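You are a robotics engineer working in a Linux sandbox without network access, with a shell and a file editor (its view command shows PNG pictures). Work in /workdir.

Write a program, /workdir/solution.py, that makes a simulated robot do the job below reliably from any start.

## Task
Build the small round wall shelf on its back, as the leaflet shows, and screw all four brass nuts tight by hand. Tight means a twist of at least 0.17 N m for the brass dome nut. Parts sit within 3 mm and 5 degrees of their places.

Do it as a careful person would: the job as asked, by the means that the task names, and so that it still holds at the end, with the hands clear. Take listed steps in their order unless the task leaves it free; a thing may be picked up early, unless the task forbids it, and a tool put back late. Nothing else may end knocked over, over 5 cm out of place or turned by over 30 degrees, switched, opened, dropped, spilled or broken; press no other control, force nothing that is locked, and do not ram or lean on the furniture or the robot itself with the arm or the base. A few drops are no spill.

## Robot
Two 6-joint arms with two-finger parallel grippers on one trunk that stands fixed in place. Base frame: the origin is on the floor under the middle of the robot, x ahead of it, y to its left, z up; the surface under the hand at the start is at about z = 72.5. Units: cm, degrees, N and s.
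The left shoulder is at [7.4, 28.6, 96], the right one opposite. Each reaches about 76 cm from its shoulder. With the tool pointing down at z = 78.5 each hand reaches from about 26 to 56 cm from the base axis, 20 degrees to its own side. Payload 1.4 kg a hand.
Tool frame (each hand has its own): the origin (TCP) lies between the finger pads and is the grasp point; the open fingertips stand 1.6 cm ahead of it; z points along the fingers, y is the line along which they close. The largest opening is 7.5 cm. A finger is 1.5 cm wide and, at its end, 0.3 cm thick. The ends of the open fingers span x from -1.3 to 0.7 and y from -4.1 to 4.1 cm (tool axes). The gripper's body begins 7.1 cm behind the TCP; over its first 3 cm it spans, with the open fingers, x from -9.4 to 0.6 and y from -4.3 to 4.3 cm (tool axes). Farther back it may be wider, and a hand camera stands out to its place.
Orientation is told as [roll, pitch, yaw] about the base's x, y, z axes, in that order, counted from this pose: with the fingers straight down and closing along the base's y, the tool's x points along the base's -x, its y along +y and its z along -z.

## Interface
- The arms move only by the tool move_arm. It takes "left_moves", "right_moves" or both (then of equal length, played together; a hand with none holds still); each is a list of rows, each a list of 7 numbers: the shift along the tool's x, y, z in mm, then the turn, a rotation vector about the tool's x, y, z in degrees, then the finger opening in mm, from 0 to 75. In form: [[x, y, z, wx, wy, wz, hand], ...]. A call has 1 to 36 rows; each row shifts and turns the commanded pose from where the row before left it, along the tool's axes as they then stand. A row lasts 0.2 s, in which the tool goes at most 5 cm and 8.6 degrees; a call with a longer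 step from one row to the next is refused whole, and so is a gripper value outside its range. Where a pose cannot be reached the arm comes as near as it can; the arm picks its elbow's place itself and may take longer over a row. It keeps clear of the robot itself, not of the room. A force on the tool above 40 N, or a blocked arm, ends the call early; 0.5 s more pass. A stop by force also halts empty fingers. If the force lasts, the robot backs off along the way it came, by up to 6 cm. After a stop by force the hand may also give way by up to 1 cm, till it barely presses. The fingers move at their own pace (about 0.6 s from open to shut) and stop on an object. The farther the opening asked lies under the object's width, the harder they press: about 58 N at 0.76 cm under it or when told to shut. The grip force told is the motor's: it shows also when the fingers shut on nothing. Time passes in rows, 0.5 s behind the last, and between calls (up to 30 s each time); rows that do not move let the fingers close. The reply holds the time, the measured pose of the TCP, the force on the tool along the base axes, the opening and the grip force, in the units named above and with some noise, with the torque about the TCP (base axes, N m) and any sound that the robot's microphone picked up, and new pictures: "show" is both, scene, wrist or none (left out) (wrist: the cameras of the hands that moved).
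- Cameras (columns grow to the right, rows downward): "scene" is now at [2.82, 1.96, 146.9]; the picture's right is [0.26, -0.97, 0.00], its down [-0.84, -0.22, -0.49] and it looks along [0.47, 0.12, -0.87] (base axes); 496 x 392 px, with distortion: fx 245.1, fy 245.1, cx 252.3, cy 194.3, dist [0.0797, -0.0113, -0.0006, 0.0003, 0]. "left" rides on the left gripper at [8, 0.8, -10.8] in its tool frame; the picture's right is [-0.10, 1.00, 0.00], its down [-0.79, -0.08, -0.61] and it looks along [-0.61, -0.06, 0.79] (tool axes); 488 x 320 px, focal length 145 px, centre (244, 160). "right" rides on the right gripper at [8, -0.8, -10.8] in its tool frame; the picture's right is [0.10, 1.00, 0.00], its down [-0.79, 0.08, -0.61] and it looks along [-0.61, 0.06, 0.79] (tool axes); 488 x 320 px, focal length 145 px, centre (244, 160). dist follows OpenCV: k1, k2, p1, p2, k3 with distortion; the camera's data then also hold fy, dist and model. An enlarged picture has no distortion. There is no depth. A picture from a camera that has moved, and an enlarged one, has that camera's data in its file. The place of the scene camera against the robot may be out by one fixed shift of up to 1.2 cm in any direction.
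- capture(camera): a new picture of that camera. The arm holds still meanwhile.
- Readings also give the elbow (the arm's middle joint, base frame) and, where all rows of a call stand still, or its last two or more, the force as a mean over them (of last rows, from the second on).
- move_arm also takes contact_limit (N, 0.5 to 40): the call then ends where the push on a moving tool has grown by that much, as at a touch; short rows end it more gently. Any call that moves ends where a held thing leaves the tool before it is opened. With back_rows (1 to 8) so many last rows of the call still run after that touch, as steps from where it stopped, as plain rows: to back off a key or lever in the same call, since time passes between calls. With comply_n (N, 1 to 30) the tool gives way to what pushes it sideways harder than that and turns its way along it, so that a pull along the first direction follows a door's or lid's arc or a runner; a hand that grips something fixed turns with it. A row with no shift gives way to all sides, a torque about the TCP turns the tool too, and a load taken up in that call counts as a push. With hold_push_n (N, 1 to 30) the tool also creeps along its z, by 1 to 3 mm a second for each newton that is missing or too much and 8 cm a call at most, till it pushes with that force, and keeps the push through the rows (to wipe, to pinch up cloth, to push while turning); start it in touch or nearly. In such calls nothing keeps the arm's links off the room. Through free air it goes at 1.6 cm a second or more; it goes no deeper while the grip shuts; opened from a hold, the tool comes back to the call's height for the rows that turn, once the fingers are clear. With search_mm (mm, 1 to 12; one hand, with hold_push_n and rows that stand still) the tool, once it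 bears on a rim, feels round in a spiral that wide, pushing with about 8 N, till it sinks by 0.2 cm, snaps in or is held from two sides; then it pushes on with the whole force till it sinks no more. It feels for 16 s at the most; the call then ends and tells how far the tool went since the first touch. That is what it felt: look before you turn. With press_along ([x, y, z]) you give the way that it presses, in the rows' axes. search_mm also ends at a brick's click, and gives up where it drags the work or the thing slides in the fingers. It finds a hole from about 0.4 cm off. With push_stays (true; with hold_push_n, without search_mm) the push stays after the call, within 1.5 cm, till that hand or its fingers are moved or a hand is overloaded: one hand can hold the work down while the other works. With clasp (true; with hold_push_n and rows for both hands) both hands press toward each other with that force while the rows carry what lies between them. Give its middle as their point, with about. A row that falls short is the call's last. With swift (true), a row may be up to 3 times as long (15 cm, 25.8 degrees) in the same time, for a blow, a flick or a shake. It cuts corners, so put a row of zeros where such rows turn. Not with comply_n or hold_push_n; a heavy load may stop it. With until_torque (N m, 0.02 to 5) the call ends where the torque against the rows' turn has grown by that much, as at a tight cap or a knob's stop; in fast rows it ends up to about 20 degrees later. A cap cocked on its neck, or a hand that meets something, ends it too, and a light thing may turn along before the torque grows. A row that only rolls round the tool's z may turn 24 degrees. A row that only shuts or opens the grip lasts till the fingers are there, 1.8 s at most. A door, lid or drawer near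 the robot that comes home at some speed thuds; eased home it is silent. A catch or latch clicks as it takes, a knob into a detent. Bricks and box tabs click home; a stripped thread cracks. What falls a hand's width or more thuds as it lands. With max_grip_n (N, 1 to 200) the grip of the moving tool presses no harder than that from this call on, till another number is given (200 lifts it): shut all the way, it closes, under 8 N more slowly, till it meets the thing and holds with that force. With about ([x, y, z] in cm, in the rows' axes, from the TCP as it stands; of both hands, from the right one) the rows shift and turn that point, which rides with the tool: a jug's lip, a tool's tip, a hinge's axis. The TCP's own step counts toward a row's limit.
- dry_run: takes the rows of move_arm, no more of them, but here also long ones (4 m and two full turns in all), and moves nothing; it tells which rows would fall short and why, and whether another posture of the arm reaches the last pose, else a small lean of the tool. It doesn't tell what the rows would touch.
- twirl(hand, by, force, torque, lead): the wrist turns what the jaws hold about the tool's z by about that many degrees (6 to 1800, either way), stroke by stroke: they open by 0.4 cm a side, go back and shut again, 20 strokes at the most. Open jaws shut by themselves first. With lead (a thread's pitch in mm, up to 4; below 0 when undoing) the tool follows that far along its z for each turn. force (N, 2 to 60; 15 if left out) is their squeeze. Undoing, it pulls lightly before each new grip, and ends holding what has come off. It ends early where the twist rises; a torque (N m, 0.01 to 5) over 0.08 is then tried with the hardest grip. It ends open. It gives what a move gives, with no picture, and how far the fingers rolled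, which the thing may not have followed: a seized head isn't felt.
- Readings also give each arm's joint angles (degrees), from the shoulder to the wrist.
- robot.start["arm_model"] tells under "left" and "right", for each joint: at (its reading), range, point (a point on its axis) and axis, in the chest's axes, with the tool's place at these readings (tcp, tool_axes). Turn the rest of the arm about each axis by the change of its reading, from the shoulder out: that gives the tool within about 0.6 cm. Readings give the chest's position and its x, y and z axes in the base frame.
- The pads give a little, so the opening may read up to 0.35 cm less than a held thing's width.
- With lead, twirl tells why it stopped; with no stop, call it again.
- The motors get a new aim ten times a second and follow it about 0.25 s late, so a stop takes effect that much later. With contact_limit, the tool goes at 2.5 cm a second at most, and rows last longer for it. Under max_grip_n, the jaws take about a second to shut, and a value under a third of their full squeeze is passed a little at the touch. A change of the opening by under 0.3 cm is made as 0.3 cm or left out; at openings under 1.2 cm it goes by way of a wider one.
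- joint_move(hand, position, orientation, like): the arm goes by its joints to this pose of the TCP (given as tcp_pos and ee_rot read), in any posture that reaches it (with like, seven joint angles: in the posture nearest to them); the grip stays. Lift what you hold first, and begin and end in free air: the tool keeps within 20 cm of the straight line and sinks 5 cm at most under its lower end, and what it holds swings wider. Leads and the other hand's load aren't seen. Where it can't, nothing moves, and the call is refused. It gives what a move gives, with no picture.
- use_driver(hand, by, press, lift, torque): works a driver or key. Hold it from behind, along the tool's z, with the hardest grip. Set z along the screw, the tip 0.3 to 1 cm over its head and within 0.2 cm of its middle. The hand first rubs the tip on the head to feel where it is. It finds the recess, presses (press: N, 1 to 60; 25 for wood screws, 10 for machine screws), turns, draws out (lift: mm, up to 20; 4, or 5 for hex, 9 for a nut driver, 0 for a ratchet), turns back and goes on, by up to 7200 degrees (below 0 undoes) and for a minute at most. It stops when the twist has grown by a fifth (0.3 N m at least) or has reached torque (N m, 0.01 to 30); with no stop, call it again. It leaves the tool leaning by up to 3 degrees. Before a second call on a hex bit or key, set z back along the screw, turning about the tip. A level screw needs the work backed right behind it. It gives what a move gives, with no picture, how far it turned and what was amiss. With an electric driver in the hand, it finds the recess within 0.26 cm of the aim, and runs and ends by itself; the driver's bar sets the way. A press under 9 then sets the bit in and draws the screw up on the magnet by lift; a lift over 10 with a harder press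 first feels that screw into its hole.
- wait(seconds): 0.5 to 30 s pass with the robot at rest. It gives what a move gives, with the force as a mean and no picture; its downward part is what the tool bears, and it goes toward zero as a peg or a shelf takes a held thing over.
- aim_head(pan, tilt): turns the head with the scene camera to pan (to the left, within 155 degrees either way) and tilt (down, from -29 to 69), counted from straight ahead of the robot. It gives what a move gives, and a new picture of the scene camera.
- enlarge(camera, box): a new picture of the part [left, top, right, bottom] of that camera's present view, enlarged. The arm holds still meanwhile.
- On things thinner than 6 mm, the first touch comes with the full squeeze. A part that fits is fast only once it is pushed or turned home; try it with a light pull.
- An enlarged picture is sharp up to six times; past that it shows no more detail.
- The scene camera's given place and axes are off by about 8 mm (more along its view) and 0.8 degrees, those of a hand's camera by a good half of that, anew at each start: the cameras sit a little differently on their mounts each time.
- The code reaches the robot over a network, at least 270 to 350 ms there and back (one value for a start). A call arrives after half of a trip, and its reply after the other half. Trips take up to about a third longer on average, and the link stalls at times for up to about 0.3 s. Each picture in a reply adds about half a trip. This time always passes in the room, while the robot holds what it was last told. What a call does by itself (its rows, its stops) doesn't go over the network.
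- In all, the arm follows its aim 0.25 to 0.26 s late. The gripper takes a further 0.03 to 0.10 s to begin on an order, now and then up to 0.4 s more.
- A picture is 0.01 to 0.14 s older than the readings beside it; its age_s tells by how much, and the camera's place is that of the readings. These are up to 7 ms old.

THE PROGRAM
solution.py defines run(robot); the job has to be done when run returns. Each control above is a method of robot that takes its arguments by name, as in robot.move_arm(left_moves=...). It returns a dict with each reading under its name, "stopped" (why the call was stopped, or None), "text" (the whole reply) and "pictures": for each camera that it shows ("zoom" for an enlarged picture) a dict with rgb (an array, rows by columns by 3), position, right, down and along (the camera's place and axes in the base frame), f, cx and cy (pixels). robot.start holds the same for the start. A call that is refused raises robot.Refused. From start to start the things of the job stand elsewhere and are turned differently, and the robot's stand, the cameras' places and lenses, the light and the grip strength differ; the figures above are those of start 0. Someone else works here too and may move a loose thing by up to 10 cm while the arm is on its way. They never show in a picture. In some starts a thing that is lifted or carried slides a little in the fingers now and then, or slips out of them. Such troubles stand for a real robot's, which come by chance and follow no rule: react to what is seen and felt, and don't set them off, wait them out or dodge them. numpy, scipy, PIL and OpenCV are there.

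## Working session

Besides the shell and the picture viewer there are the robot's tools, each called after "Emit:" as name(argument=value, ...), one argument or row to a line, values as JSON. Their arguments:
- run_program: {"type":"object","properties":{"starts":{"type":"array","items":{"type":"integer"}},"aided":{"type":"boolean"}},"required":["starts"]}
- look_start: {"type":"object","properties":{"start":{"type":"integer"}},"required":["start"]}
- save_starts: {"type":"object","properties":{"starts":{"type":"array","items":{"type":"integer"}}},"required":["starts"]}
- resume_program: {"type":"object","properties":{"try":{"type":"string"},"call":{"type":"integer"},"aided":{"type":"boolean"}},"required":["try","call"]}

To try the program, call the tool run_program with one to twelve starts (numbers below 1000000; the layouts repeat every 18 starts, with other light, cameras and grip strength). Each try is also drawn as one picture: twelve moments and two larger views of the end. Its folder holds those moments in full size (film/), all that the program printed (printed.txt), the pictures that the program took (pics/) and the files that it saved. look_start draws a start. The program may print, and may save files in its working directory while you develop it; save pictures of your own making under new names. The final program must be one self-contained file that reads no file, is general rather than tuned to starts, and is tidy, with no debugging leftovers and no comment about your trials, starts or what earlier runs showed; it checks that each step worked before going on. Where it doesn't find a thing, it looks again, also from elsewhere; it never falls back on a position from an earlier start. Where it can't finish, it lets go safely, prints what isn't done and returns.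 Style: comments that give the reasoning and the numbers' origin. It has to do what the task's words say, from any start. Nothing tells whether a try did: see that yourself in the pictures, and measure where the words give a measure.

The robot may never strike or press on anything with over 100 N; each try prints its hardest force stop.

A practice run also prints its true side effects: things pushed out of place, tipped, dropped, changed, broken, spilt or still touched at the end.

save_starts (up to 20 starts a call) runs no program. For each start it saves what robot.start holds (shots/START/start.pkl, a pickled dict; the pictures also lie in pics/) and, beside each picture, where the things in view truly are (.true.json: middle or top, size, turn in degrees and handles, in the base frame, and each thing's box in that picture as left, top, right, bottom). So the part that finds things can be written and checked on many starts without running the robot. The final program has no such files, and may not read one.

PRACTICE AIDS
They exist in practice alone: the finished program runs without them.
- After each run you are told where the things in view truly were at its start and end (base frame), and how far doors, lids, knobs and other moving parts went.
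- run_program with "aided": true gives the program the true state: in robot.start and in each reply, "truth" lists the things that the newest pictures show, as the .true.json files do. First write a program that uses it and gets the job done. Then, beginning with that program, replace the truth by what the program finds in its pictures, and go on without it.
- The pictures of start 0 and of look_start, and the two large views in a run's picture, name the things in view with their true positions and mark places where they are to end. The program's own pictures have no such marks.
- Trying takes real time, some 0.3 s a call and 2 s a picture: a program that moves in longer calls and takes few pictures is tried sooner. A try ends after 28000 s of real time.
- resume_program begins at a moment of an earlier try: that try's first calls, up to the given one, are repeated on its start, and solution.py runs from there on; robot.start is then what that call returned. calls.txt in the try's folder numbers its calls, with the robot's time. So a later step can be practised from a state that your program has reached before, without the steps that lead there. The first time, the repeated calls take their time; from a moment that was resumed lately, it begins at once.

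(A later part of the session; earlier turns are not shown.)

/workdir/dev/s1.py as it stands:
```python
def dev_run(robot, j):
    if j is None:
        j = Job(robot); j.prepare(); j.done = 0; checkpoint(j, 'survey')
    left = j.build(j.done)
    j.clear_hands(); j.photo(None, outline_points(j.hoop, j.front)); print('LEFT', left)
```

```bash
cd /workdir; ls; wc -l src/*.py dev/s1.py; ls runs | tail -20
```

```text
dev
pics
runs
shots
solution.py
src
start0
   334 src/10_geometry.py
   360 src/20_vision.py
   364 src/30_arm.py
   275 src/40_cell.py
   259 src/45_small.py
   250 src/50_job.py
   121 src/60_nuts.py
    77 src/70_run.py
     5 dev/s1.py
  2045 total
015_start0
016_start0
016_start1
016_start11
016_start16
016_start6
017_start0
018_start0
019_start0
019_start11
019_start16
019_start2
019_start3
019_start6
020_start16
021_start16
022_start16
023_start16
024_start16
025_start16
```

```bash
cd /workdir; cat src/10_geometry.py
```

```text
"""Builds the small round wall shelf: two planks, four spacers, the front hoop, four nuts.

The holes are only 1.5 mm wider than the rods, while the arms are soft and their
readings are out by millimetres and degrees. So every fit is steered by sight:
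edge models of the parts are fitted to enlarged pictures, which gives the parts'
places and the hands' true poses, and the joints are then nudged into line.

Units are cm and degrees. Poses are 4 x 4 matrices in the base frame. A twist is a
shift (cm) and a turn (radians) about a pose's own origin, along the base's axes.
"""
import itertools

import cv2
import numpy as np
from scipy.spatial.transform import Rotation

X, Y, Z = np.eye(3)
DEG = np.pi / 180


class Trouble(Exception):
    """A step that cannot be finished."""


class Dropped(Trouble):
    """What a hand held has left it."""


def best_first(options, surcharge):
    """Yields (cost, option) pairs, cheapest first, working out the slow `surcharge` only as needed.

    A surcharge of None rules an option out.
    """
    ready = []
    for cost, option in sorted(options, key=lambda pair: pair[0]):
        while ready and ready[0][0] <= cost:
            yield ready.pop(0)
        extra = surcharge(option)
        if extra is not None:
            ready = sorted([*ready, (cost + extra, option)], key=lambda pair: pair[0])
    yield from ready


def cheapest(options, surcharge):
    return next(best_first(options, surcharge), (np.inf, None))


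# ---------------------------------------------------------------- poses

def unit(v):
    return v / np.maximum(np.linalg.norm(v, axis=-1, keepdims=True), 1e-9)


def turn(vector):
    """The rotation matrix of a rotation vector in radians."""
    return cv2.Rodrigues(np.asarray(vector, float))[0]


def turn_vector(R):
    return Rotation.from_matrix(R).as_rotvec()


def pose(position=(0, 0, 0), R=np.eye(3)):
    T = np.eye(4)
    T[:3, :3], T[:3, 3] = R, position
    return T


def inverse(T):
    return pose(-T[:3, :3].T @ T[:3, 3], T[:3, :3].T)


def apply(T, points):
    return np.asarray(points, float) @ T[:3, :3].T + T[:3, 3]


def twisted(T, twist):
    return pose(T[:3, 3] + twist[:3], turn(twist[3:]) @ T[:3, :3])


def twist_between(start, end):
    return np.r_[end[:3, 3] - start[:3, 3], turn_vector(end[:3, :3] @ start[:3, :3].T)]


def shifted(T, shift):
    return pose(T[:3, 3] + shift, T[:3, :3])


def heading(T):
    """The direction of a pose's x axis seen from above, in degrees."""
    return np.arctan2(T[1, 0], T[0, 0]) / DEG


def wrapped(degrees):
    return (degrees + 180) % 360 - 180


def upright(position, yaw=0.0):
    return pose(position, turn(Z * yaw * DEG))


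def spread(shift, angle):
    """The covariance of a twist with these deviations (cm, degrees; one or three of each)."""
    return np.diag(np.r_[np.ones(3) * shift, np.ones(3) * angle * DEG] ** 2)


def sliding(shift, angle):
    """The covariance of a thing that may slide and turn on its level support."""
    return spread([shift, shift, 1e-3], [1e-3, 1e-3, angle])


FINGERS_DOWN = np.diag([-1.0, 1.0, -1.0])


def hand_axes(yaw, lean):
    """Tool axes with the fingers leaning `lean` degrees from straight down toward `yaw`.

    The lean is about the closing line, so the pads stay upright and so does what they hold.
    """
    return turn(Z * yaw * DEG) @ turn(-Y * lean * DEG) @ FINGERS_DOWN


# ---------------------------------------------------------------- the parts' shapes
# Sizes as measured in pictures from many sides. A part's origin is the middle of its underside.

RING_OUTER, RING_INNER, HOOP_THICK = 15.44, 14.59, 0.82
BAR_X, BAR_HALF = (5.0, -7.0), 0.76             # the long bar and the short bar
ROD_Y, ROD_RADIUS, ROD_TOP = (11.2, 9.4), 0.29, 13.6
HOLE_RADIUS = 0.375
PLANK_HALF, PLANK_THICK, PLANK_HIGH = (13.1, 11.9), 1.39, 10.0
SPACER_RADIUS, SPACER_HIGH, SPACER_BORE = 0.805, 1.0, 0.355
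NUT_RADIUS, NUT_SIDE, NUT_HIGH = 1.24, 1.24, 1.7
BOARD_HALF, BOARD_THICK = (17.0, 47.0), 0.9
BOARD_OFFSET = 4.0                              # from the back hoop's middle to the board's, toward the front hoop
FRONT_HOOP_REST = 1.77                          # height of the blocks under the front hoop
# The blocks on the board, as (x, y, half length, half width, height): they hold the planks and bear the front hoop.
BLOCKS = ([(x, y + gap, 1.2, 0.5, 2.18) for x in (-6, 6) for y in (-25, -31.5) for gap in (-1.3, 1.3)]
          + [(x, y, 1.15, 1.15, FRONT_HOOP_REST) for x in BAR_X for y in (24, 36)])
# The heights of the seats up a rod. A hoop's edges are rounded: it is 0.9 thick, though its outline is less.
PLANK_SEAT, SPACER_SEAT, FRONT_SEAT, NUT_SEAT = np.cumsum([0.9, PLANK_HIGH, SPACER_HIGH, 0.9])
PLANK_WEIGHT, HOOP_WEIGHT = (1.7, 1.55), 1.7    # N, from how far the wrist sags under each
TABLE_Z = 72.5                                  # from the robot's description
RODS = [(bar, side) for bar in (0, 1) for side in (-1, 1)]


def rod_foot(rod):
    bar, side = rod
    return np.array([BAR_X[bar], side * ROD_Y[bar], 0.0])


SAMPLE = 0.2    # spacing of the points along a modelled edge


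def straight_edge(a, b, face_1, face_2, trim=0.12):
    """Edge points as rows of (point, tangent, one face's normal, the other's).

    A normal's length is its face's width: a face too thin to resolve blurs the edge.
    """
    a, b = np.asarray(a, float), np.asarray(b, float)
    length = np.linalg.norm(b - a)
    along = np.linspace(trim, length - trim, max(2, int(length / SAMPLE)))
    points = a + along[:, None] * unit(b - a)
    return np.stack(np.broadcast_arrays(points, unit(b - a), face_1, face_2), 1)


def round_edge(centre, radius, face_1, face_2):
    """A level circular edge; each face's normal is given as (outward, upward)."""
    count = max(28, int(2 * np.pi * radius / SAMPLE))
    angle = (np.arange(count) + 0.5) * 2 * np.pi / count
    out = np.stack([np.cos(angle), np.sin(angle), 0 * angle], 1)
    return np.stack([centre + radius * out, np.cross(Z, out),
                     face_1[0] * out + face_1[1] * Z, face_2[0] * out + face_2[1] * Z], 1)


def box_edges(low, high):
    size, edges = np.subtract(high, low), []
    for k in range(3):
        i, j = (k + 1) % 3, (k + 2) % 3
        for side_i in (0, 1):
            for side_j in (0, 1):
                a = low + np.eye(3)[i] * size[i] * side_i + np.eye(3)[j] * size[j] * side_j
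                edges.append(straight_edge(a, a + np.eye(3)[k] * size[k],
                                           np.eye(3)[i] * (2 * side_i - 1) * size[j],
                                           np.eye(3)[j] * (2 * side_j - 1) * size[i]))
    return edges


def box_solid(low, high, inset=0.03):
    """A convex solid as planes (A, b) with A p <= b inside; the inset spares its own edges."""
    return np.r_[np.eye(3), -np.eye(3)], np.r_[high, np.negative(low)] - inset


def post_solid(foot, radius, height):
    angle = np.arange(12) * np.pi / 6
    A = np.r_[np.stack([np.cos(angle), np.sin(angle), 0 * angle], 1), [Z, -Z]]
    return A, A @ foot + np.r_[np.full(12, 0.93 * radius), height - 0.03, -0.03]


def placed(solid, T):
    A = solid[0] @ T[:3, :3].T
    return A, solid[1] + A @ T[:3, 3]


class Shape:
    """Fixed edges, the solids that hide things, upright cylinders (foot, radius, height) and the holes' mouths."""

    def __init__(self, edges, solids=(), posts=(), holes=((0, 0, 0),), ring=False):
        self.edges, self.solids, self.posts, self.holes, self.ring = np.concatenate(edges), solids, posts, holes, ring

    def edges_from(self, eye):
        """All edges as seen from a point: a cylinder's outline moves with the eye."""
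        edges = [self.edges]
        for foot, radius, height in self.posts:
            to_eye = (eye - foot) * [1, 1, 0]
            near = min(radius / max(np.linalg.norm(to_eye), 1e-3), 1.0)
            to_eye = unit(to_eye)
            for side in (-1, 1):
                a = foot + radius * (near * to_eye + side * np.sqrt(1 - near ** 2) * np.cross(Z, to_eye))
                edges.append(straight_edge(a, a + height * Z, 4 * radius * to_eye, -to_eye))
        return np.concatenate(edges)


def hoop_shape(holes):
    wide, edges, solids = RING_OUTER - RING_INNER, [], []
    for z, up in ((HOOP_THICK, wide), (0, -wide)):
        edges.append(round_edge(z * Z, RING_OUTER, (0, up), (HOOP_THICK, 0)))
        inner = round_edge(z * Z, RING_INNER, (0, up), (-HOOP_THICK, 0))
        edges.append(inner[np.abs(inner[:, 0, :1] - BAR_X).min(1) > BAR_HALF + 0.2])
    for x in BAR_X:
        half = np.sqrt(RING_INNER ** 2 - (abs(x) + BAR_HALF) ** 2)
        low, high = np.array([x - BAR_HALF, -half, 0]), np.array([x + BAR_HALF, half, HOOP_THICK])
        edges += box_edges(low, high)[4:8]      # the four that run along the bar
        solids.append(box_solid(low, high))
    if holes:
        edges += [round_edge(rod_foot(rod) + HOOP_THICK * Z, HOLE_RADIUS, (0, 1), (0, 1)) for rod in RODS]
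    return Shape(edges, solids, holes=[rod_foot(rod) for rod in RODS], ring=True)


def rod_shape(rod):
    foot = rod_foot(rod) + HOOP_THICK * Z
    height = ROD_TOP - HOOP_THICK
    return Shape([round_edge(foot + (height - 0.06) * Z, ROD_RADIUS - 0.03, (0, 1), (0, 1))],
                 [post_solid(foot, ROD_RADIUS, height - 0.06)], [(foot, ROD_RADIUS, height)])


def plank_shape(bar):
    """The plank runs along its own y, as it does on the hoop."""
    high = np.array([PLANK_THICK / 2, PLANK_HALF[bar], PLANK_HIGH])
    low = high * [-1, -1, 0]
    holes = [side * ROD_Y[bar] * Y for side in (-1, 1)]
    rims = [round_edge(hole + PLANK_HIGH * Z, HOLE_RADIUS, (0, 1), (0, 1)) for hole in holes]
    return Shape(box_edges(low, high) + rims, [box_solid(low, high)], holes=holes)


def spacer_shape():
    wall, foot, edges = SPACER_RADIUS - SPACER_BORE, np.zeros(3), []
    for centre, up in ((SPACER_HIGH * Z, 1), (foot, -1)):
        edges += [round_edge(centre, SPACER_RADIUS, (0, up * wall), (SPACER_HIGH, 0)),
                  round_edge(centre, SPACER_BORE, (0, up), (0, up))]
    return Shape(edges, [post_solid(foot, SPACER_RADIUS, SPACER_HIGH)], [(foot, SPACER_RADIUS, SPACER_HIGH)])


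def nut_shape():
    """The nut's twelve flats are taken as round; its dome only hides things."""
    foot = np.zeros(3)
    return Shape([round_edge(NUT_SIDE * Z, NUT_RADIUS, (0.3, 0.95), (NUT_SIDE, 0)),
                  round_edge(foot, NUT_RADIUS, (0, -1), (NUT_SIDE, 0))],
                 [post_solid(foot, NUT_RADIUS, NUT_SIDE), post_solid(foot, 0.8, NUT_HIGH - 0.08)],
                 [(foot, NUT_RADIUS, NUT_SIDE)])


# The small parts: shape, radius and height of the side that the fingers hold.
SMALL = {"spacer": (spacer_shape(), SPACER_RADIUS, SPACER_HIGH), "nut": (nut_shape(), NUT_RADIUS, NUT_SIDE)}


def blocks_shape():
    corners = [(np.array([x - dx, y - dy, 0]), np.array([x + dx, y + dy, height])) for x, y, dx, dy, height in BLOCKS]
    return Shape([edge for box in corners for edge in box_edges(*box)], [box_solid(*box) for box in corners])


def board_shape():
    """The job board; its origin is the middle of its top face."""
    high = np.r_[BOARD_HALF, 0.0]
    return Shape(box_edges(-high - BOARD_THICK * Z, high), [box_solid(-high - BOARD_THICK * Z, high)])


# A finger's outline as its hand camera sees it: (tool x, distance out from the pad, tool z).
FINGER = np.array([[0.6, 0, 1.65], [-0.44, 0, 1.68], [-1.68, 0, 0.4], [-3.7, 0.08, -2.8],
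                   [0.6, 0.3, 1.57], [0.58, 0.78, -1.04], [0.56, 2.16, -4.3]])
FINGER_LINES = ((0, 1), (1, 2), (2, 3), (4, 5), (5, 6), (0, 4))
FINGERTIP = 1.65    # how far the fingers reach past the TCP


def fingers_shape(width):
    corners = [(FINGER + Y * width / 2) * [1, side, 1] for side in (-1, 1)]
    toward_camera = np.array([3.0, 0, -4.0])
    return Shape([straight_edge(c[a], c[b], toward_camera, toward_camera, 0.08)
                  for c in corners for a, b in FINGER_LINES])


def gripper_solids(width):
    """The fingers, the gripper's body and its motor, a little oversize, in the tool's frame."""
    solids = [box_solid([-9.6, -6.6, -11.5], [0.9, 6.6, -6.0]), box_solid([-8, -3.6, -22], [-0.8, 3.6, -11])]
    for side in (-1, 1):
        for z_low, z_high, thick, flare in ((-1.0, 1.85, 0.95, 0.18), (-7.0, -1.0, 0.95, 0.43)):
            A = np.array([X, Z, -Z, -side * Y, [0, side, flare], [-1, 0, 0.62]])
            solids.append((A, np.array([0.72, z_high, -z_low, 0.06 - width / 2,
                                        width / 2 + thick - flare, 2.05])))
    return solids


TIP_POINTS = 16     # so many of the gripper's points belong to the fingers' ends, and come first


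def gripper_points(width, camera):
    """Points over the outside of the fingers, the gripper and its camera, in the tool's frame."""
    tip = [[0.6, 0.3, 1.65], [-0.45, 0.3, 1.65], [0.6, 0, 1.65], [-0.45, 0, 1.65], [0.6, 0.55, 0.3],
           [-1.7, 0.55, 0.4], [0.6, 0.8, -1], [-2.6, 0.8, -1]]
    root = [[0.6, 1.5, -2.7], [-3.7, 1.5, -2.8], [0.6, 2.2, -4.3], [-3, 2.2, -4.3], [-6, 2.2, -4.3],
            [0.6, 2.2, -6], [-4, 2.2, -6], [-8.5, 2.2, -6]]
    fingers = [(np.array(part) + Y * width / 2) * [1, side, 1] for part in (tip, root) for side in (-1, 1)]
    body = [[x, y, z] for x in (-9.4, -7, -4.4, -2, 0.6) for y in np.linspace(-5, 5, 9) for z in (-7.1, -9, -11)]
    motor = [[-4.4 + 3.6 * np.cos(a), 3.6 * np.sin(a), z] for a in np.arange(8) * np.pi / 4 for z in (-14, -19, -24)]
    cube = [apply(camera, [x, y, z]) for x in (-1.4, 0, 1.4) for y in (-1.4, 0, 1.4) for z in (-2.6, -1.2, 0.2)]
    return np.concatenate([*fingers, body, motor, cube])


def clearance(points, solids):
    """How far the nearest of the points is from the nearest of the solids (never overrated)."""
    return min((points @ A.T - b).max(1).min() for A, b in solids)


# The plate that carries both arms, as the head camera shows it.
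PLATE = box_solid([-20, -42, 86], [15.8, 42, 89.5])
```

```bash
cd /workdir; cat src/30_arm.py
```

```text
# ---------------------------------------------------------------- the arms
# Each joint is a spring between its command and its reading, with dry friction. All
# figures are per joint, shoulder to wrist, from watching the joints follow commands.

STIFFNESS = np.array([80, 80, 80, 5.2, 5.2, 5.2]) * DEG     # N m a degree
DEAD_BAND = np.array([0.4, 1.5, 0.95, 0.75, 0.65, 0.68])    # degrees that a moving joint trails
PULSE_FLOOR = np.array([0.9, 2.9, 1.85, 1.25, 1.1, 1.2])    # a one-row pulse under this moves nothing
PULSE_GAIN = np.array([0.4, 0.9, 0.9, 0.4, 0.4, 0.4])       # degrees moved for each degree beyond it
ELBOW_STRAIGHT = 13.8
CAMERA_ROOM = 8.3       # the robot will not bring a hand's camera within 7 cm of its upper arm's middle line
WRIST, WRIST_REACH = np.array([-4.4, 0, -20]), 59   # the wrist in the tool's frame, and a bound on its reach
SHOULDER = np.eye(6)[1]     # a degree of the joint that lowers the whole arm
PAD_GIVE = 0.4              # the opening reads up to 0.35 cm less than the width held
ROW_SHIFT, ROW_TURN = 4.8, 8.3      # just under the limits for a row


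def joint_turns(axes, degrees):
    return Rotation.from_rotvec(axes * (degrees * DEG)[:, None]).as_matrix()


class Arm:
    """One arm: its kinematics, what the pictures taught about its errors, and its moves."""

    JOINTS = [0, 1, 3, 4, 5, 6]     # the readings list a seventh joint, which is locked

    def __init__(self, robot, side):
        self.robot, self.side = robot, side
        start = robot.start
        model, chest = start["arm_model"][side], np.array(start["chest position"])
        self.at, self.limits = np.array(model["at"])[self.JOINTS], np.array(model["range"])[self.JOINTS]
        self.pivots, self.axes = np.array(model["point"])[self.JOINTS] + chest, unit(np.array(model["axis"])[self.JOINTS])
        self.home = pose(model["tcp"] + chest, Rotation.from_matrix(np.transpose(model["tool_axes"])).as_matrix())
        self.opening, self.held, self.held_width, self.taken_from = 7.5, None, 0.0, None
        self.load = None                                # (weight in N, its middle in the tool's frame)
        self.bias = np.zeros(6)                         # the middle of each dead band, as found
        self.band, self.floor = DEAD_BAND.copy(), PULSE_FLOOR.copy()
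        self.q = self.command = self.at
        count = self.error_terms(self.at).shape[1]
        self.error, self.error_cov = np.zeros(count), np.eye(count)
        self.tool = Frame(self.home)
        self.read(start)
        self.view = start["pictures"][side]
        mount = inverse(self.read_pose(start)) @ camera_pose(self.view)
        self.camera = Frame(mount, spread(0.45, 0.6), self.tool)

    # ---- kinematics

    def chain(self, q):
        """The tool's pose at these joint readings, with a point on each joint's axis and the axis."""
        R, shift, points, axes = np.eye(3), np.zeros(3), [], []
        for point, axis, step in zip(self.pivots, self.axes, joint_turns(self.axes, q - self.at)):
            points.append(R @ point + shift)
            axes.append(R @ axis)
            R, shift = R @ step, shift + R @ (point - step @ point)
        return pose(shift, R) @ self.home, np.array(points), np.array(axes)

    def jacobian(self, q, at=None):
        """The twist at a point (the TCP if none is given) for a degree of each joint."""
        T, points, axes = self.chain(q)
        return np.r_[np.cross(axes, (T[:3, 3] if at is None else at) - points).T, axes.T] * DEG

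    def load_torque(self, q):
        if self.load is None:
            return np.zeros(6)
        weight, middle = self.load
        return self.jacobian(q, apply(self.chain(q)[0], middle))[2] / DEG / 100 * weight

    def error_terms(self, q):
        """The ways in which the true tool may differ from the read one, each scaled to its usual size."""
        T, points, axes = self.chain(q)
        J, R = self.jacobian(q), T[:3, :3]
        # Masses (kg) of elbow, wrist and hand, and how many joints carry each.
        masses = ((points[2], 1.0, 2), (points[3], 1.0, 3), (apply(T, [-4, 0, -10]), 0.8, 6))
        torque = self.load_torque(q) + sum(
            0.1 * mass * np.cross(axes, at - points)[:, 2] * (np.arange(6) < joints) for at, mass, joints in masses)
        base = np.block([[np.eye(3), np.cross(np.eye(3), T[:3, 3] - points[0]).T * DEG], [0 * R, np.eye(3) * DEG]])
        return np.hstack([
            J * 0.12,                                               # what holds only near this posture
            J * 1.5,                                                # zero errors
            J * torque * [0, 0.15, 0.3, 0.8, 0.8, 0.5],             # sag
            J * np.sin(q * DEG) * 0.8, J * np.cos(q * DEG) * 0.8,   # errors that vary round the turn
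            np.block([[R * 0.25, 0 * R], [0 * R, R * 0.6 * DEG]]),  # the gripper's seat
            base * [0.9, 0.9, 0.5, 0.6, 0.6, 0.8]])                 # the arm's stand, as the head sees it

    def predict(self, q):
        """Where the tool truly is at these readings, as far as is known."""
        return twisted(self.chain(q)[0], self.error_terms(q) @ self.error)

    def may_reach(self, T):
        return np.linalg.norm(apply(T, WRIST) - self.pivots[1]) < WRIST_REACH

    def camera_room(self, q):
        T, points, _ = self.chain(q)
        to_camera, upper_arm = apply(T, self.camera.local[:3, 3]) - points[1], points[2] - points[1]
        return np.linalg.norm(to_camera - upper_arm * np.clip(to_camera @ upper_arm / (upper_arm @ upper_arm), 0, 1))

    def solve(self, T, seed=None):
        """The readings that put the tool at T, or None if it cannot get there with some room to spare."""
        if not self.may_reach(T):
            return None
        if seed is None:
            to_goal = apply(T, WRIST) - self.pivots[0]
            seed = np.array([np.arctan2(to_goal[1], to_goal[0]) / DEG * self.axes[0, 2], 30, 75, 55, 90, 0])
        low, high = self.limits[:, 0] + 3, self.limits[:, 1] - 3
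        low[2] = ELBOW_STRAIGHT + 12
        q, scale = np.clip(seed, low, high), np.array([1, 1, 1, 20, 20, 20])
        for count in range(30):
            if count % 4 == 0:
                offset = self.error_terms(q) @ self.error
            miss = twist_between(twisted(self.chain(q)[0], offset), T) * scale
            if np.linalg.norm(miss) < 0.01 and count % 4 == 0:
                return q if self.camera_room(q) > CAMERA_ROOM else None
            J = self.jacobian(q) * scale[:, None]
            step = np.linalg.solve(J.T @ J + 2e-5 * np.eye(6), J.T @ miss)
            q = np.clip(q + step / max(1, abs(step).max() / 20), low, high)
        return None

    # ---- readings

    def read_pose(self, reply):
        R = Rotation.from_euler("xyz", reply[self.side + "_ee_rot"], degrees=True).as_matrix()
        return pose(reply[self.side + "_tcp_pos"], R @ FINGERS_DOWN)

    def read(self, reply):
        # The angles come in tenths of a degree; the pose, in tenths of a millimetre, sharpens them.
        q = np.array(reply[self.side + "_joint angles"])[self.JOINTS]
        scale = 1 / np.array([0.012, 0.012, 0.012, 0.04 * DEG, 0.04 * DEG, 0.04 * DEG])
        miss = twist_between(self.chain(q)[0], self.read_pose(reply))
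        q = q + np.linalg.lstsq(np.r_[self.jacobian(q) * scale[:, None], np.eye(6) / 0.04],
                                np.r_[miss * scale, np.zeros(6)], rcond=None)[0]
        # What was learnt about this one posture fades as the joints move on.
        moved = np.linalg.norm(q - self.q)
        keep = np.ones(len(self.error))
        keep[:6] = np.exp(-moved / 30 - 0.04 * min(moved / 0.1, 1))
        self.error = self.error * keep
        self.error_cov = self.error_cov * np.outer(keep, keep) + np.diag(1 - keep ** 2)
        self.q, self.width = q, reply[self.side + "_width"]
        self.force, self.moment = np.array(reply[self.side + "_wrist_force"]), np.array(reply[self.side + "_moment"])
        self.update_tool()

    def update_tool(self):
        terms = self.error_terms(self.q)
        self.tool.local = self.predict(self.q)
        self.tool.cov = terms @ self.error_cov @ terms.T

    def doubt(self, factor):
        self.error_cov = self.error_cov * factor

    def learn(self):
        """Takes a fit of the tool's frame into the error model (a Kalman update)."""
        terms = self.error_terms(self.q)
        expected = terms @ self.error_cov @ terms.T
        gain = self.error_cov @ terms.T @ np.linalg.inv(expected)
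        self.error = self.error + gain @ (twist_between(self.chain(self.q)[0], self.tool.local) - terms @ self.error)
        self.error_cov = self.error_cov - gain @ (expected - self.tool.cov) @ gain.T

    def bearing(self, point):
        """The direction from the shoulder to a point, in degrees, and how far it is on the level."""
        x, y, _ = point - self.pivots[0]
        return np.arctan2(y, x) / DEG, np.hypot(x, y)

    def strain(self, poses):
        """A cost for working at these poses, from how near the joints come to their ends; None if out of reach."""
        q, cost = None, 0
        for T in poses:
            q = self.solve(T, q)
            if q is None:
                return None
            room = np.minimum(q - self.limits[:, 0], self.limits[:, 1] - q)
            cost = max(cost, max(0, 55 - q[2]) + 2 * (14 - room).clip(0).sum())
        return cost

    def solids(self):
        """The arm's links and gripper, a little oversize."""
        _, points, _ = self.chain(self.q)
        joints = [*points[1:4], apply(self.tool.T, [-4.4, 0, -12])]
        solids = [placed(solid, self.tool.T) for solid in gripper_solids(self.width)]
        for a, b in zip(joints, joints[1:]):
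            along = unit(b - a)
            across = unit(np.cross(along, [0.1, 1, 0.1]))
            box = box_solid([-5, -5, -5], [5, 5, np.linalg.norm(b - a) + 3])
            solids.append(placed(box, pose(a, np.transpose([np.cross(across, along), across, along]))))
        return solids

    def points(self, width=None):
        """Points over the hand and what it holds, in the tool's frame."""
        points = gripper_points(self.width if width is None else width, self.camera.local)
        if self.held is not None:
            points = np.r_[points, apply(self.held.local, self.held.shape.edges[::9, 0])]
        return points

    # ---- moves

    def resting(self, q):
        """The command under which the joints rest at q in the middle of their dead bands."""
        return q + self.bias + self.load_torque(q) / STIFFNESS

    def play(self, commands, **options):
        """Sends joint commands as rows, one each, or more where a step is too long for one."""
        rows, T, stride = [], self.chain(self.command)[0], 3 if options.get("swift") else 1
        for command in commands:
            command = np.clip(command, self.limits[:, 0] + 0.3, self.limits[:, 1] - 0.3)
            step = twist_between(T, self.chain(command)[0])
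            length = max(np.linalg.norm(step[:3]) / ROW_SHIFT, np.linalg.norm(step[3:]) / DEG / ROW_TURN)
            count = 1 + int(1.02 * length / stride)
            for between in np.linspace(self.command, command, count + 1)[1:]:
                following = self.chain(between)[0]
                local = inverse(T) @ following
                rows.append([*(local[:3, 3] * 10).tolist(), *(turn_vector(local[:3, :3]) / DEG).tolist(), self.opening * 10])
                T = following
            self.command = command
        for first in range(0, len(rows), 36):
            reply = self.robot.move_arm(**{self.side + "_moves": rows[first:first + 36]}, **options)
            self.read(reply)
            done = not reply["stopped"] and "out of reach" not in reply["text"]
            if not done:
                note('STOPPED', reply["stopped"], reply["text"][:300])  #D
                self.lost_command()
            if self.held is not None and self.width < self.held_width / 2:
                self.held.attach(None, spread(0.1, 1))
                self.load = self.held = None
                raise Dropped("a part slipped out of the fingers")
            if not done:
                return False
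        return True

    def lost_command(self):
        """After a stop the robot commands about the pose that it reads; the bias takes up the rest."""
        self.command = self.q

    def jump(self, q):
        """Goes to a posture through free air. The goal is absolute, so the command is known afterwards."""
        T = self.chain(q)[0]
        angles = Rotation.from_matrix(T[:3, :3] @ FINGERS_DOWN).as_euler("xyz", degrees=True)
        reply = self.robot.joint_move(hand=self.side, position=T[:3, 3].tolist(), orientation=angles.tolist(),
                                      like=np.insert(q, 2, 0).tolist())
        self.command = q
        self.read(reply)

    def follow(self, path, free=True, push=0.0, **options):
        """Runs through postures, one a row, leading each joint by its friction, and comes to rest.

        In `free` air, whatever a joint falls short by is taken into its bias.
        On the way the big joints `push` down with so many newtons.
        """
        path = np.array([self.q, *path])
        ahead = path[np.minimum(np.arange(1, len(path)) + 1, len(path) - 1)] - path[:-1]
        way = np.where(abs(ahead) > 0.01, np.sign(ahead), 0) * (np.ptp(path, axis=0) > 0.15)
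        lead = -push * self.jacobian(self.q)[2] / DEG / 100 / STIFFNESS * [1, 1, 1, 0, 0, 0]
        commands = [self.resting(q) + self.band * w + lead for q, w in zip(path[1:], way)]
        done = self.play(commands + commands[-1:] * 3 + [self.resting(path[-1])], **options)
        dlog(self, path, way[-1], commands[-1], free)  #D
        if done and free:
            short = np.clip(path[-1] - self.q, -1.5, 1.5)
            self.bias += 0.55 * short
            self.band = np.clip(self.band + 0.12 * short * way[-1], 0.6 * DEAD_BAND, 1.8 * DEAD_BAND)
        return done

    def ramp(self, start, end, speed=3.0):
        """Postures from one to another, about `speed` cm or twice as many degrees a row, easing in at the end."""
        step = twist_between(self.chain(start)[0], self.chain(end)[0])
        length = max(np.linalg.norm(step[:3]), np.linalg.norm(step[3:]) / DEG / 2, abs(end - start).max() / 2)
        count = int(length / speed) + 2
        shares = np.r_[np.arange(1, count - 1), count - 1.3, count - 1] / (count - 1)
        return [start + share * (end - start) for share in shares]

    def line(self, T, speed=1.5, start=None):
        """Postures along a straight line of the tool to T, as far as it is in reach."""
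        start = q = self.q if start is None else start
        begin, path = self.predict(q), []
        step = twist_between(begin, T)
        count = 1 + int(max(np.linalg.norm(step[:3]), np.linalg.norm(step[3:]) / DEG / 2) / speed)
        for k in range(1, count + 1):
            q = self.solve(twisted(begin, step * k / count), q)
            if q is None:
                break
            path.append(q)
        return path or [start]

    def rise(self, q, height, speed=2.0):
        """Postures that take the hand straight up till all of it is above a height; out of reach, on an arc."""
        points = self.points()
        T = self.predict(q)
        lack = height - apply(T, points)[:, 2].min()
        path = [q] + (self.line(shifted(T, lack * Z), speed, q) if lack > 0.3 else [])
        while apply(self.predict(path[-1]), points)[:, 2].min() < height - 0.4 and len(path) < 25:
            path.append(path[-1] - 2 * SHOULDER)
        return path

    def pulse(self, step):
        """Moves joints by fractions of a degree: a command held would stick, then slip too far."""
        before, way = self.q, np.sign(step) * (abs(step) > 0.035)
        kick = way * (self.floor + abs(step) / PULSE_GAIN)
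        self.play([self.resting(before), self.resting(before) + kick, self.resting(before + step * abs(way))])
        moved = (self.q - before) * way
        lack = np.where(moved > 0.05, (abs(step) - moved) / PULSE_GAIN, 0.25 + abs(step)).clip(-1, 1)
        self.bias += 0.45 * lack * way
        self.floor = np.clip(self.floor + 0.2 * lack * abs(way), 0.6 * PULSE_FLOOR, 1.8 * PULSE_FLOOR)

    def miss(self, T, at, gap=None):
        """The twist that a point of the tool lacks to be at T, and how the joints change it.

        With a `gap`, the tool is to stand that far above T, on the arc along which the
        shoulder alone will lower it.
        """
        here = apply(self.tool.T, at)
        miss, J = np.r_[apply(T, at) - here, twist_between(self.tool.T, T)[3:]], self.jacobian(self.q, here)
        if gap is not None:
            along_arc = np.eye(6) - np.outer(J[:, 1] / J[2, 1] * [1, 1, 0, 1, 1, 1], np.eye(6)[2])
            miss, J = along_arc @ miss + gap * np.eye(6)[2], along_arc @ J
        return miss, J

    def settle(self, T, tolerance, at=np.zeros(3), gap=None, tries=7):
        """Steers by the readings till the tool is at T within a tolerance (three shifts, three turns).

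        The wrist moves finely and the big joints in jumps, so as few of those as will do are used.
        """
        scale = 1 / (np.array(tolerance) * [1, 1, 1, DEG, DEG, DEG])
        for attempt in range(tries + 1):
            miss, J = self.miss(T, at, gap)
            miss, J = miss * scale, J * scale[:, None]
            note('   settle', miss / scale / [1, 1, 1, DEG, DEG, DEG])  #D
            if abs(miss).max() < 1 or attempt == tries:
                return abs(miss).max()
            for joints in ([3, 4, 5], [2, 3, 4, 5], [0, 2, 3, 4, 5], range(6)):
                step, part = np.zeros(6), J[:, joints]
                step[joints] = np.linalg.solve(part.T @ part + 0.02 * np.eye(len(joints)), part.T @ miss)
                if abs(miss - J @ step).max() < 0.75:
                    break
            before = self.q  #D
            if abs(step).max() > 1.3:
                self.follow(self.ramp(self.q, self.q + step / max(1, abs(step).max() / 12)))
            else:
                self.pulse(step)
            note('      step', step, 'got', self.q - before)  #D

    def grip(self, part, width, weight, middle):
        """Shuts the fingers on a part that is so wide; returns whether they found it."""
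        self.set_opening(0, 5)
        note('width', self.width)  #D
        if abs(self.width - width) > PAD_GIVE:
            return False
        self.taken_from = part.T
        part.attach(self.tool, spread([0.15, 0.15, 0.15], [1, 1, 1]))
        self.held, self.held_width, self.load = part, self.width, (weight, apply(part.local, middle))
        return True

    def let_go(self, opening):
        """Takes the strain off the joints, so that the hand does not spring away, and opens."""
        if self.held is not None:
            self.held.attach(None, spread(0.1, 1))
        self.load = self.held = None
        if abs(self.command - self.resting(self.q)).max() > 0.8:
            self.play([self.resting(self.q)] * 2)
        self.set_opening(opening)

    def lift(self, height, speed=1.5):
        self.follow(self.rise(self.q, apply(self.tool.T, self.points())[:, 2].min() + height, speed))

    def set_opening(self, opening, rows=2):
        self.opening = opening
        self.play([self.command] * rows)
```

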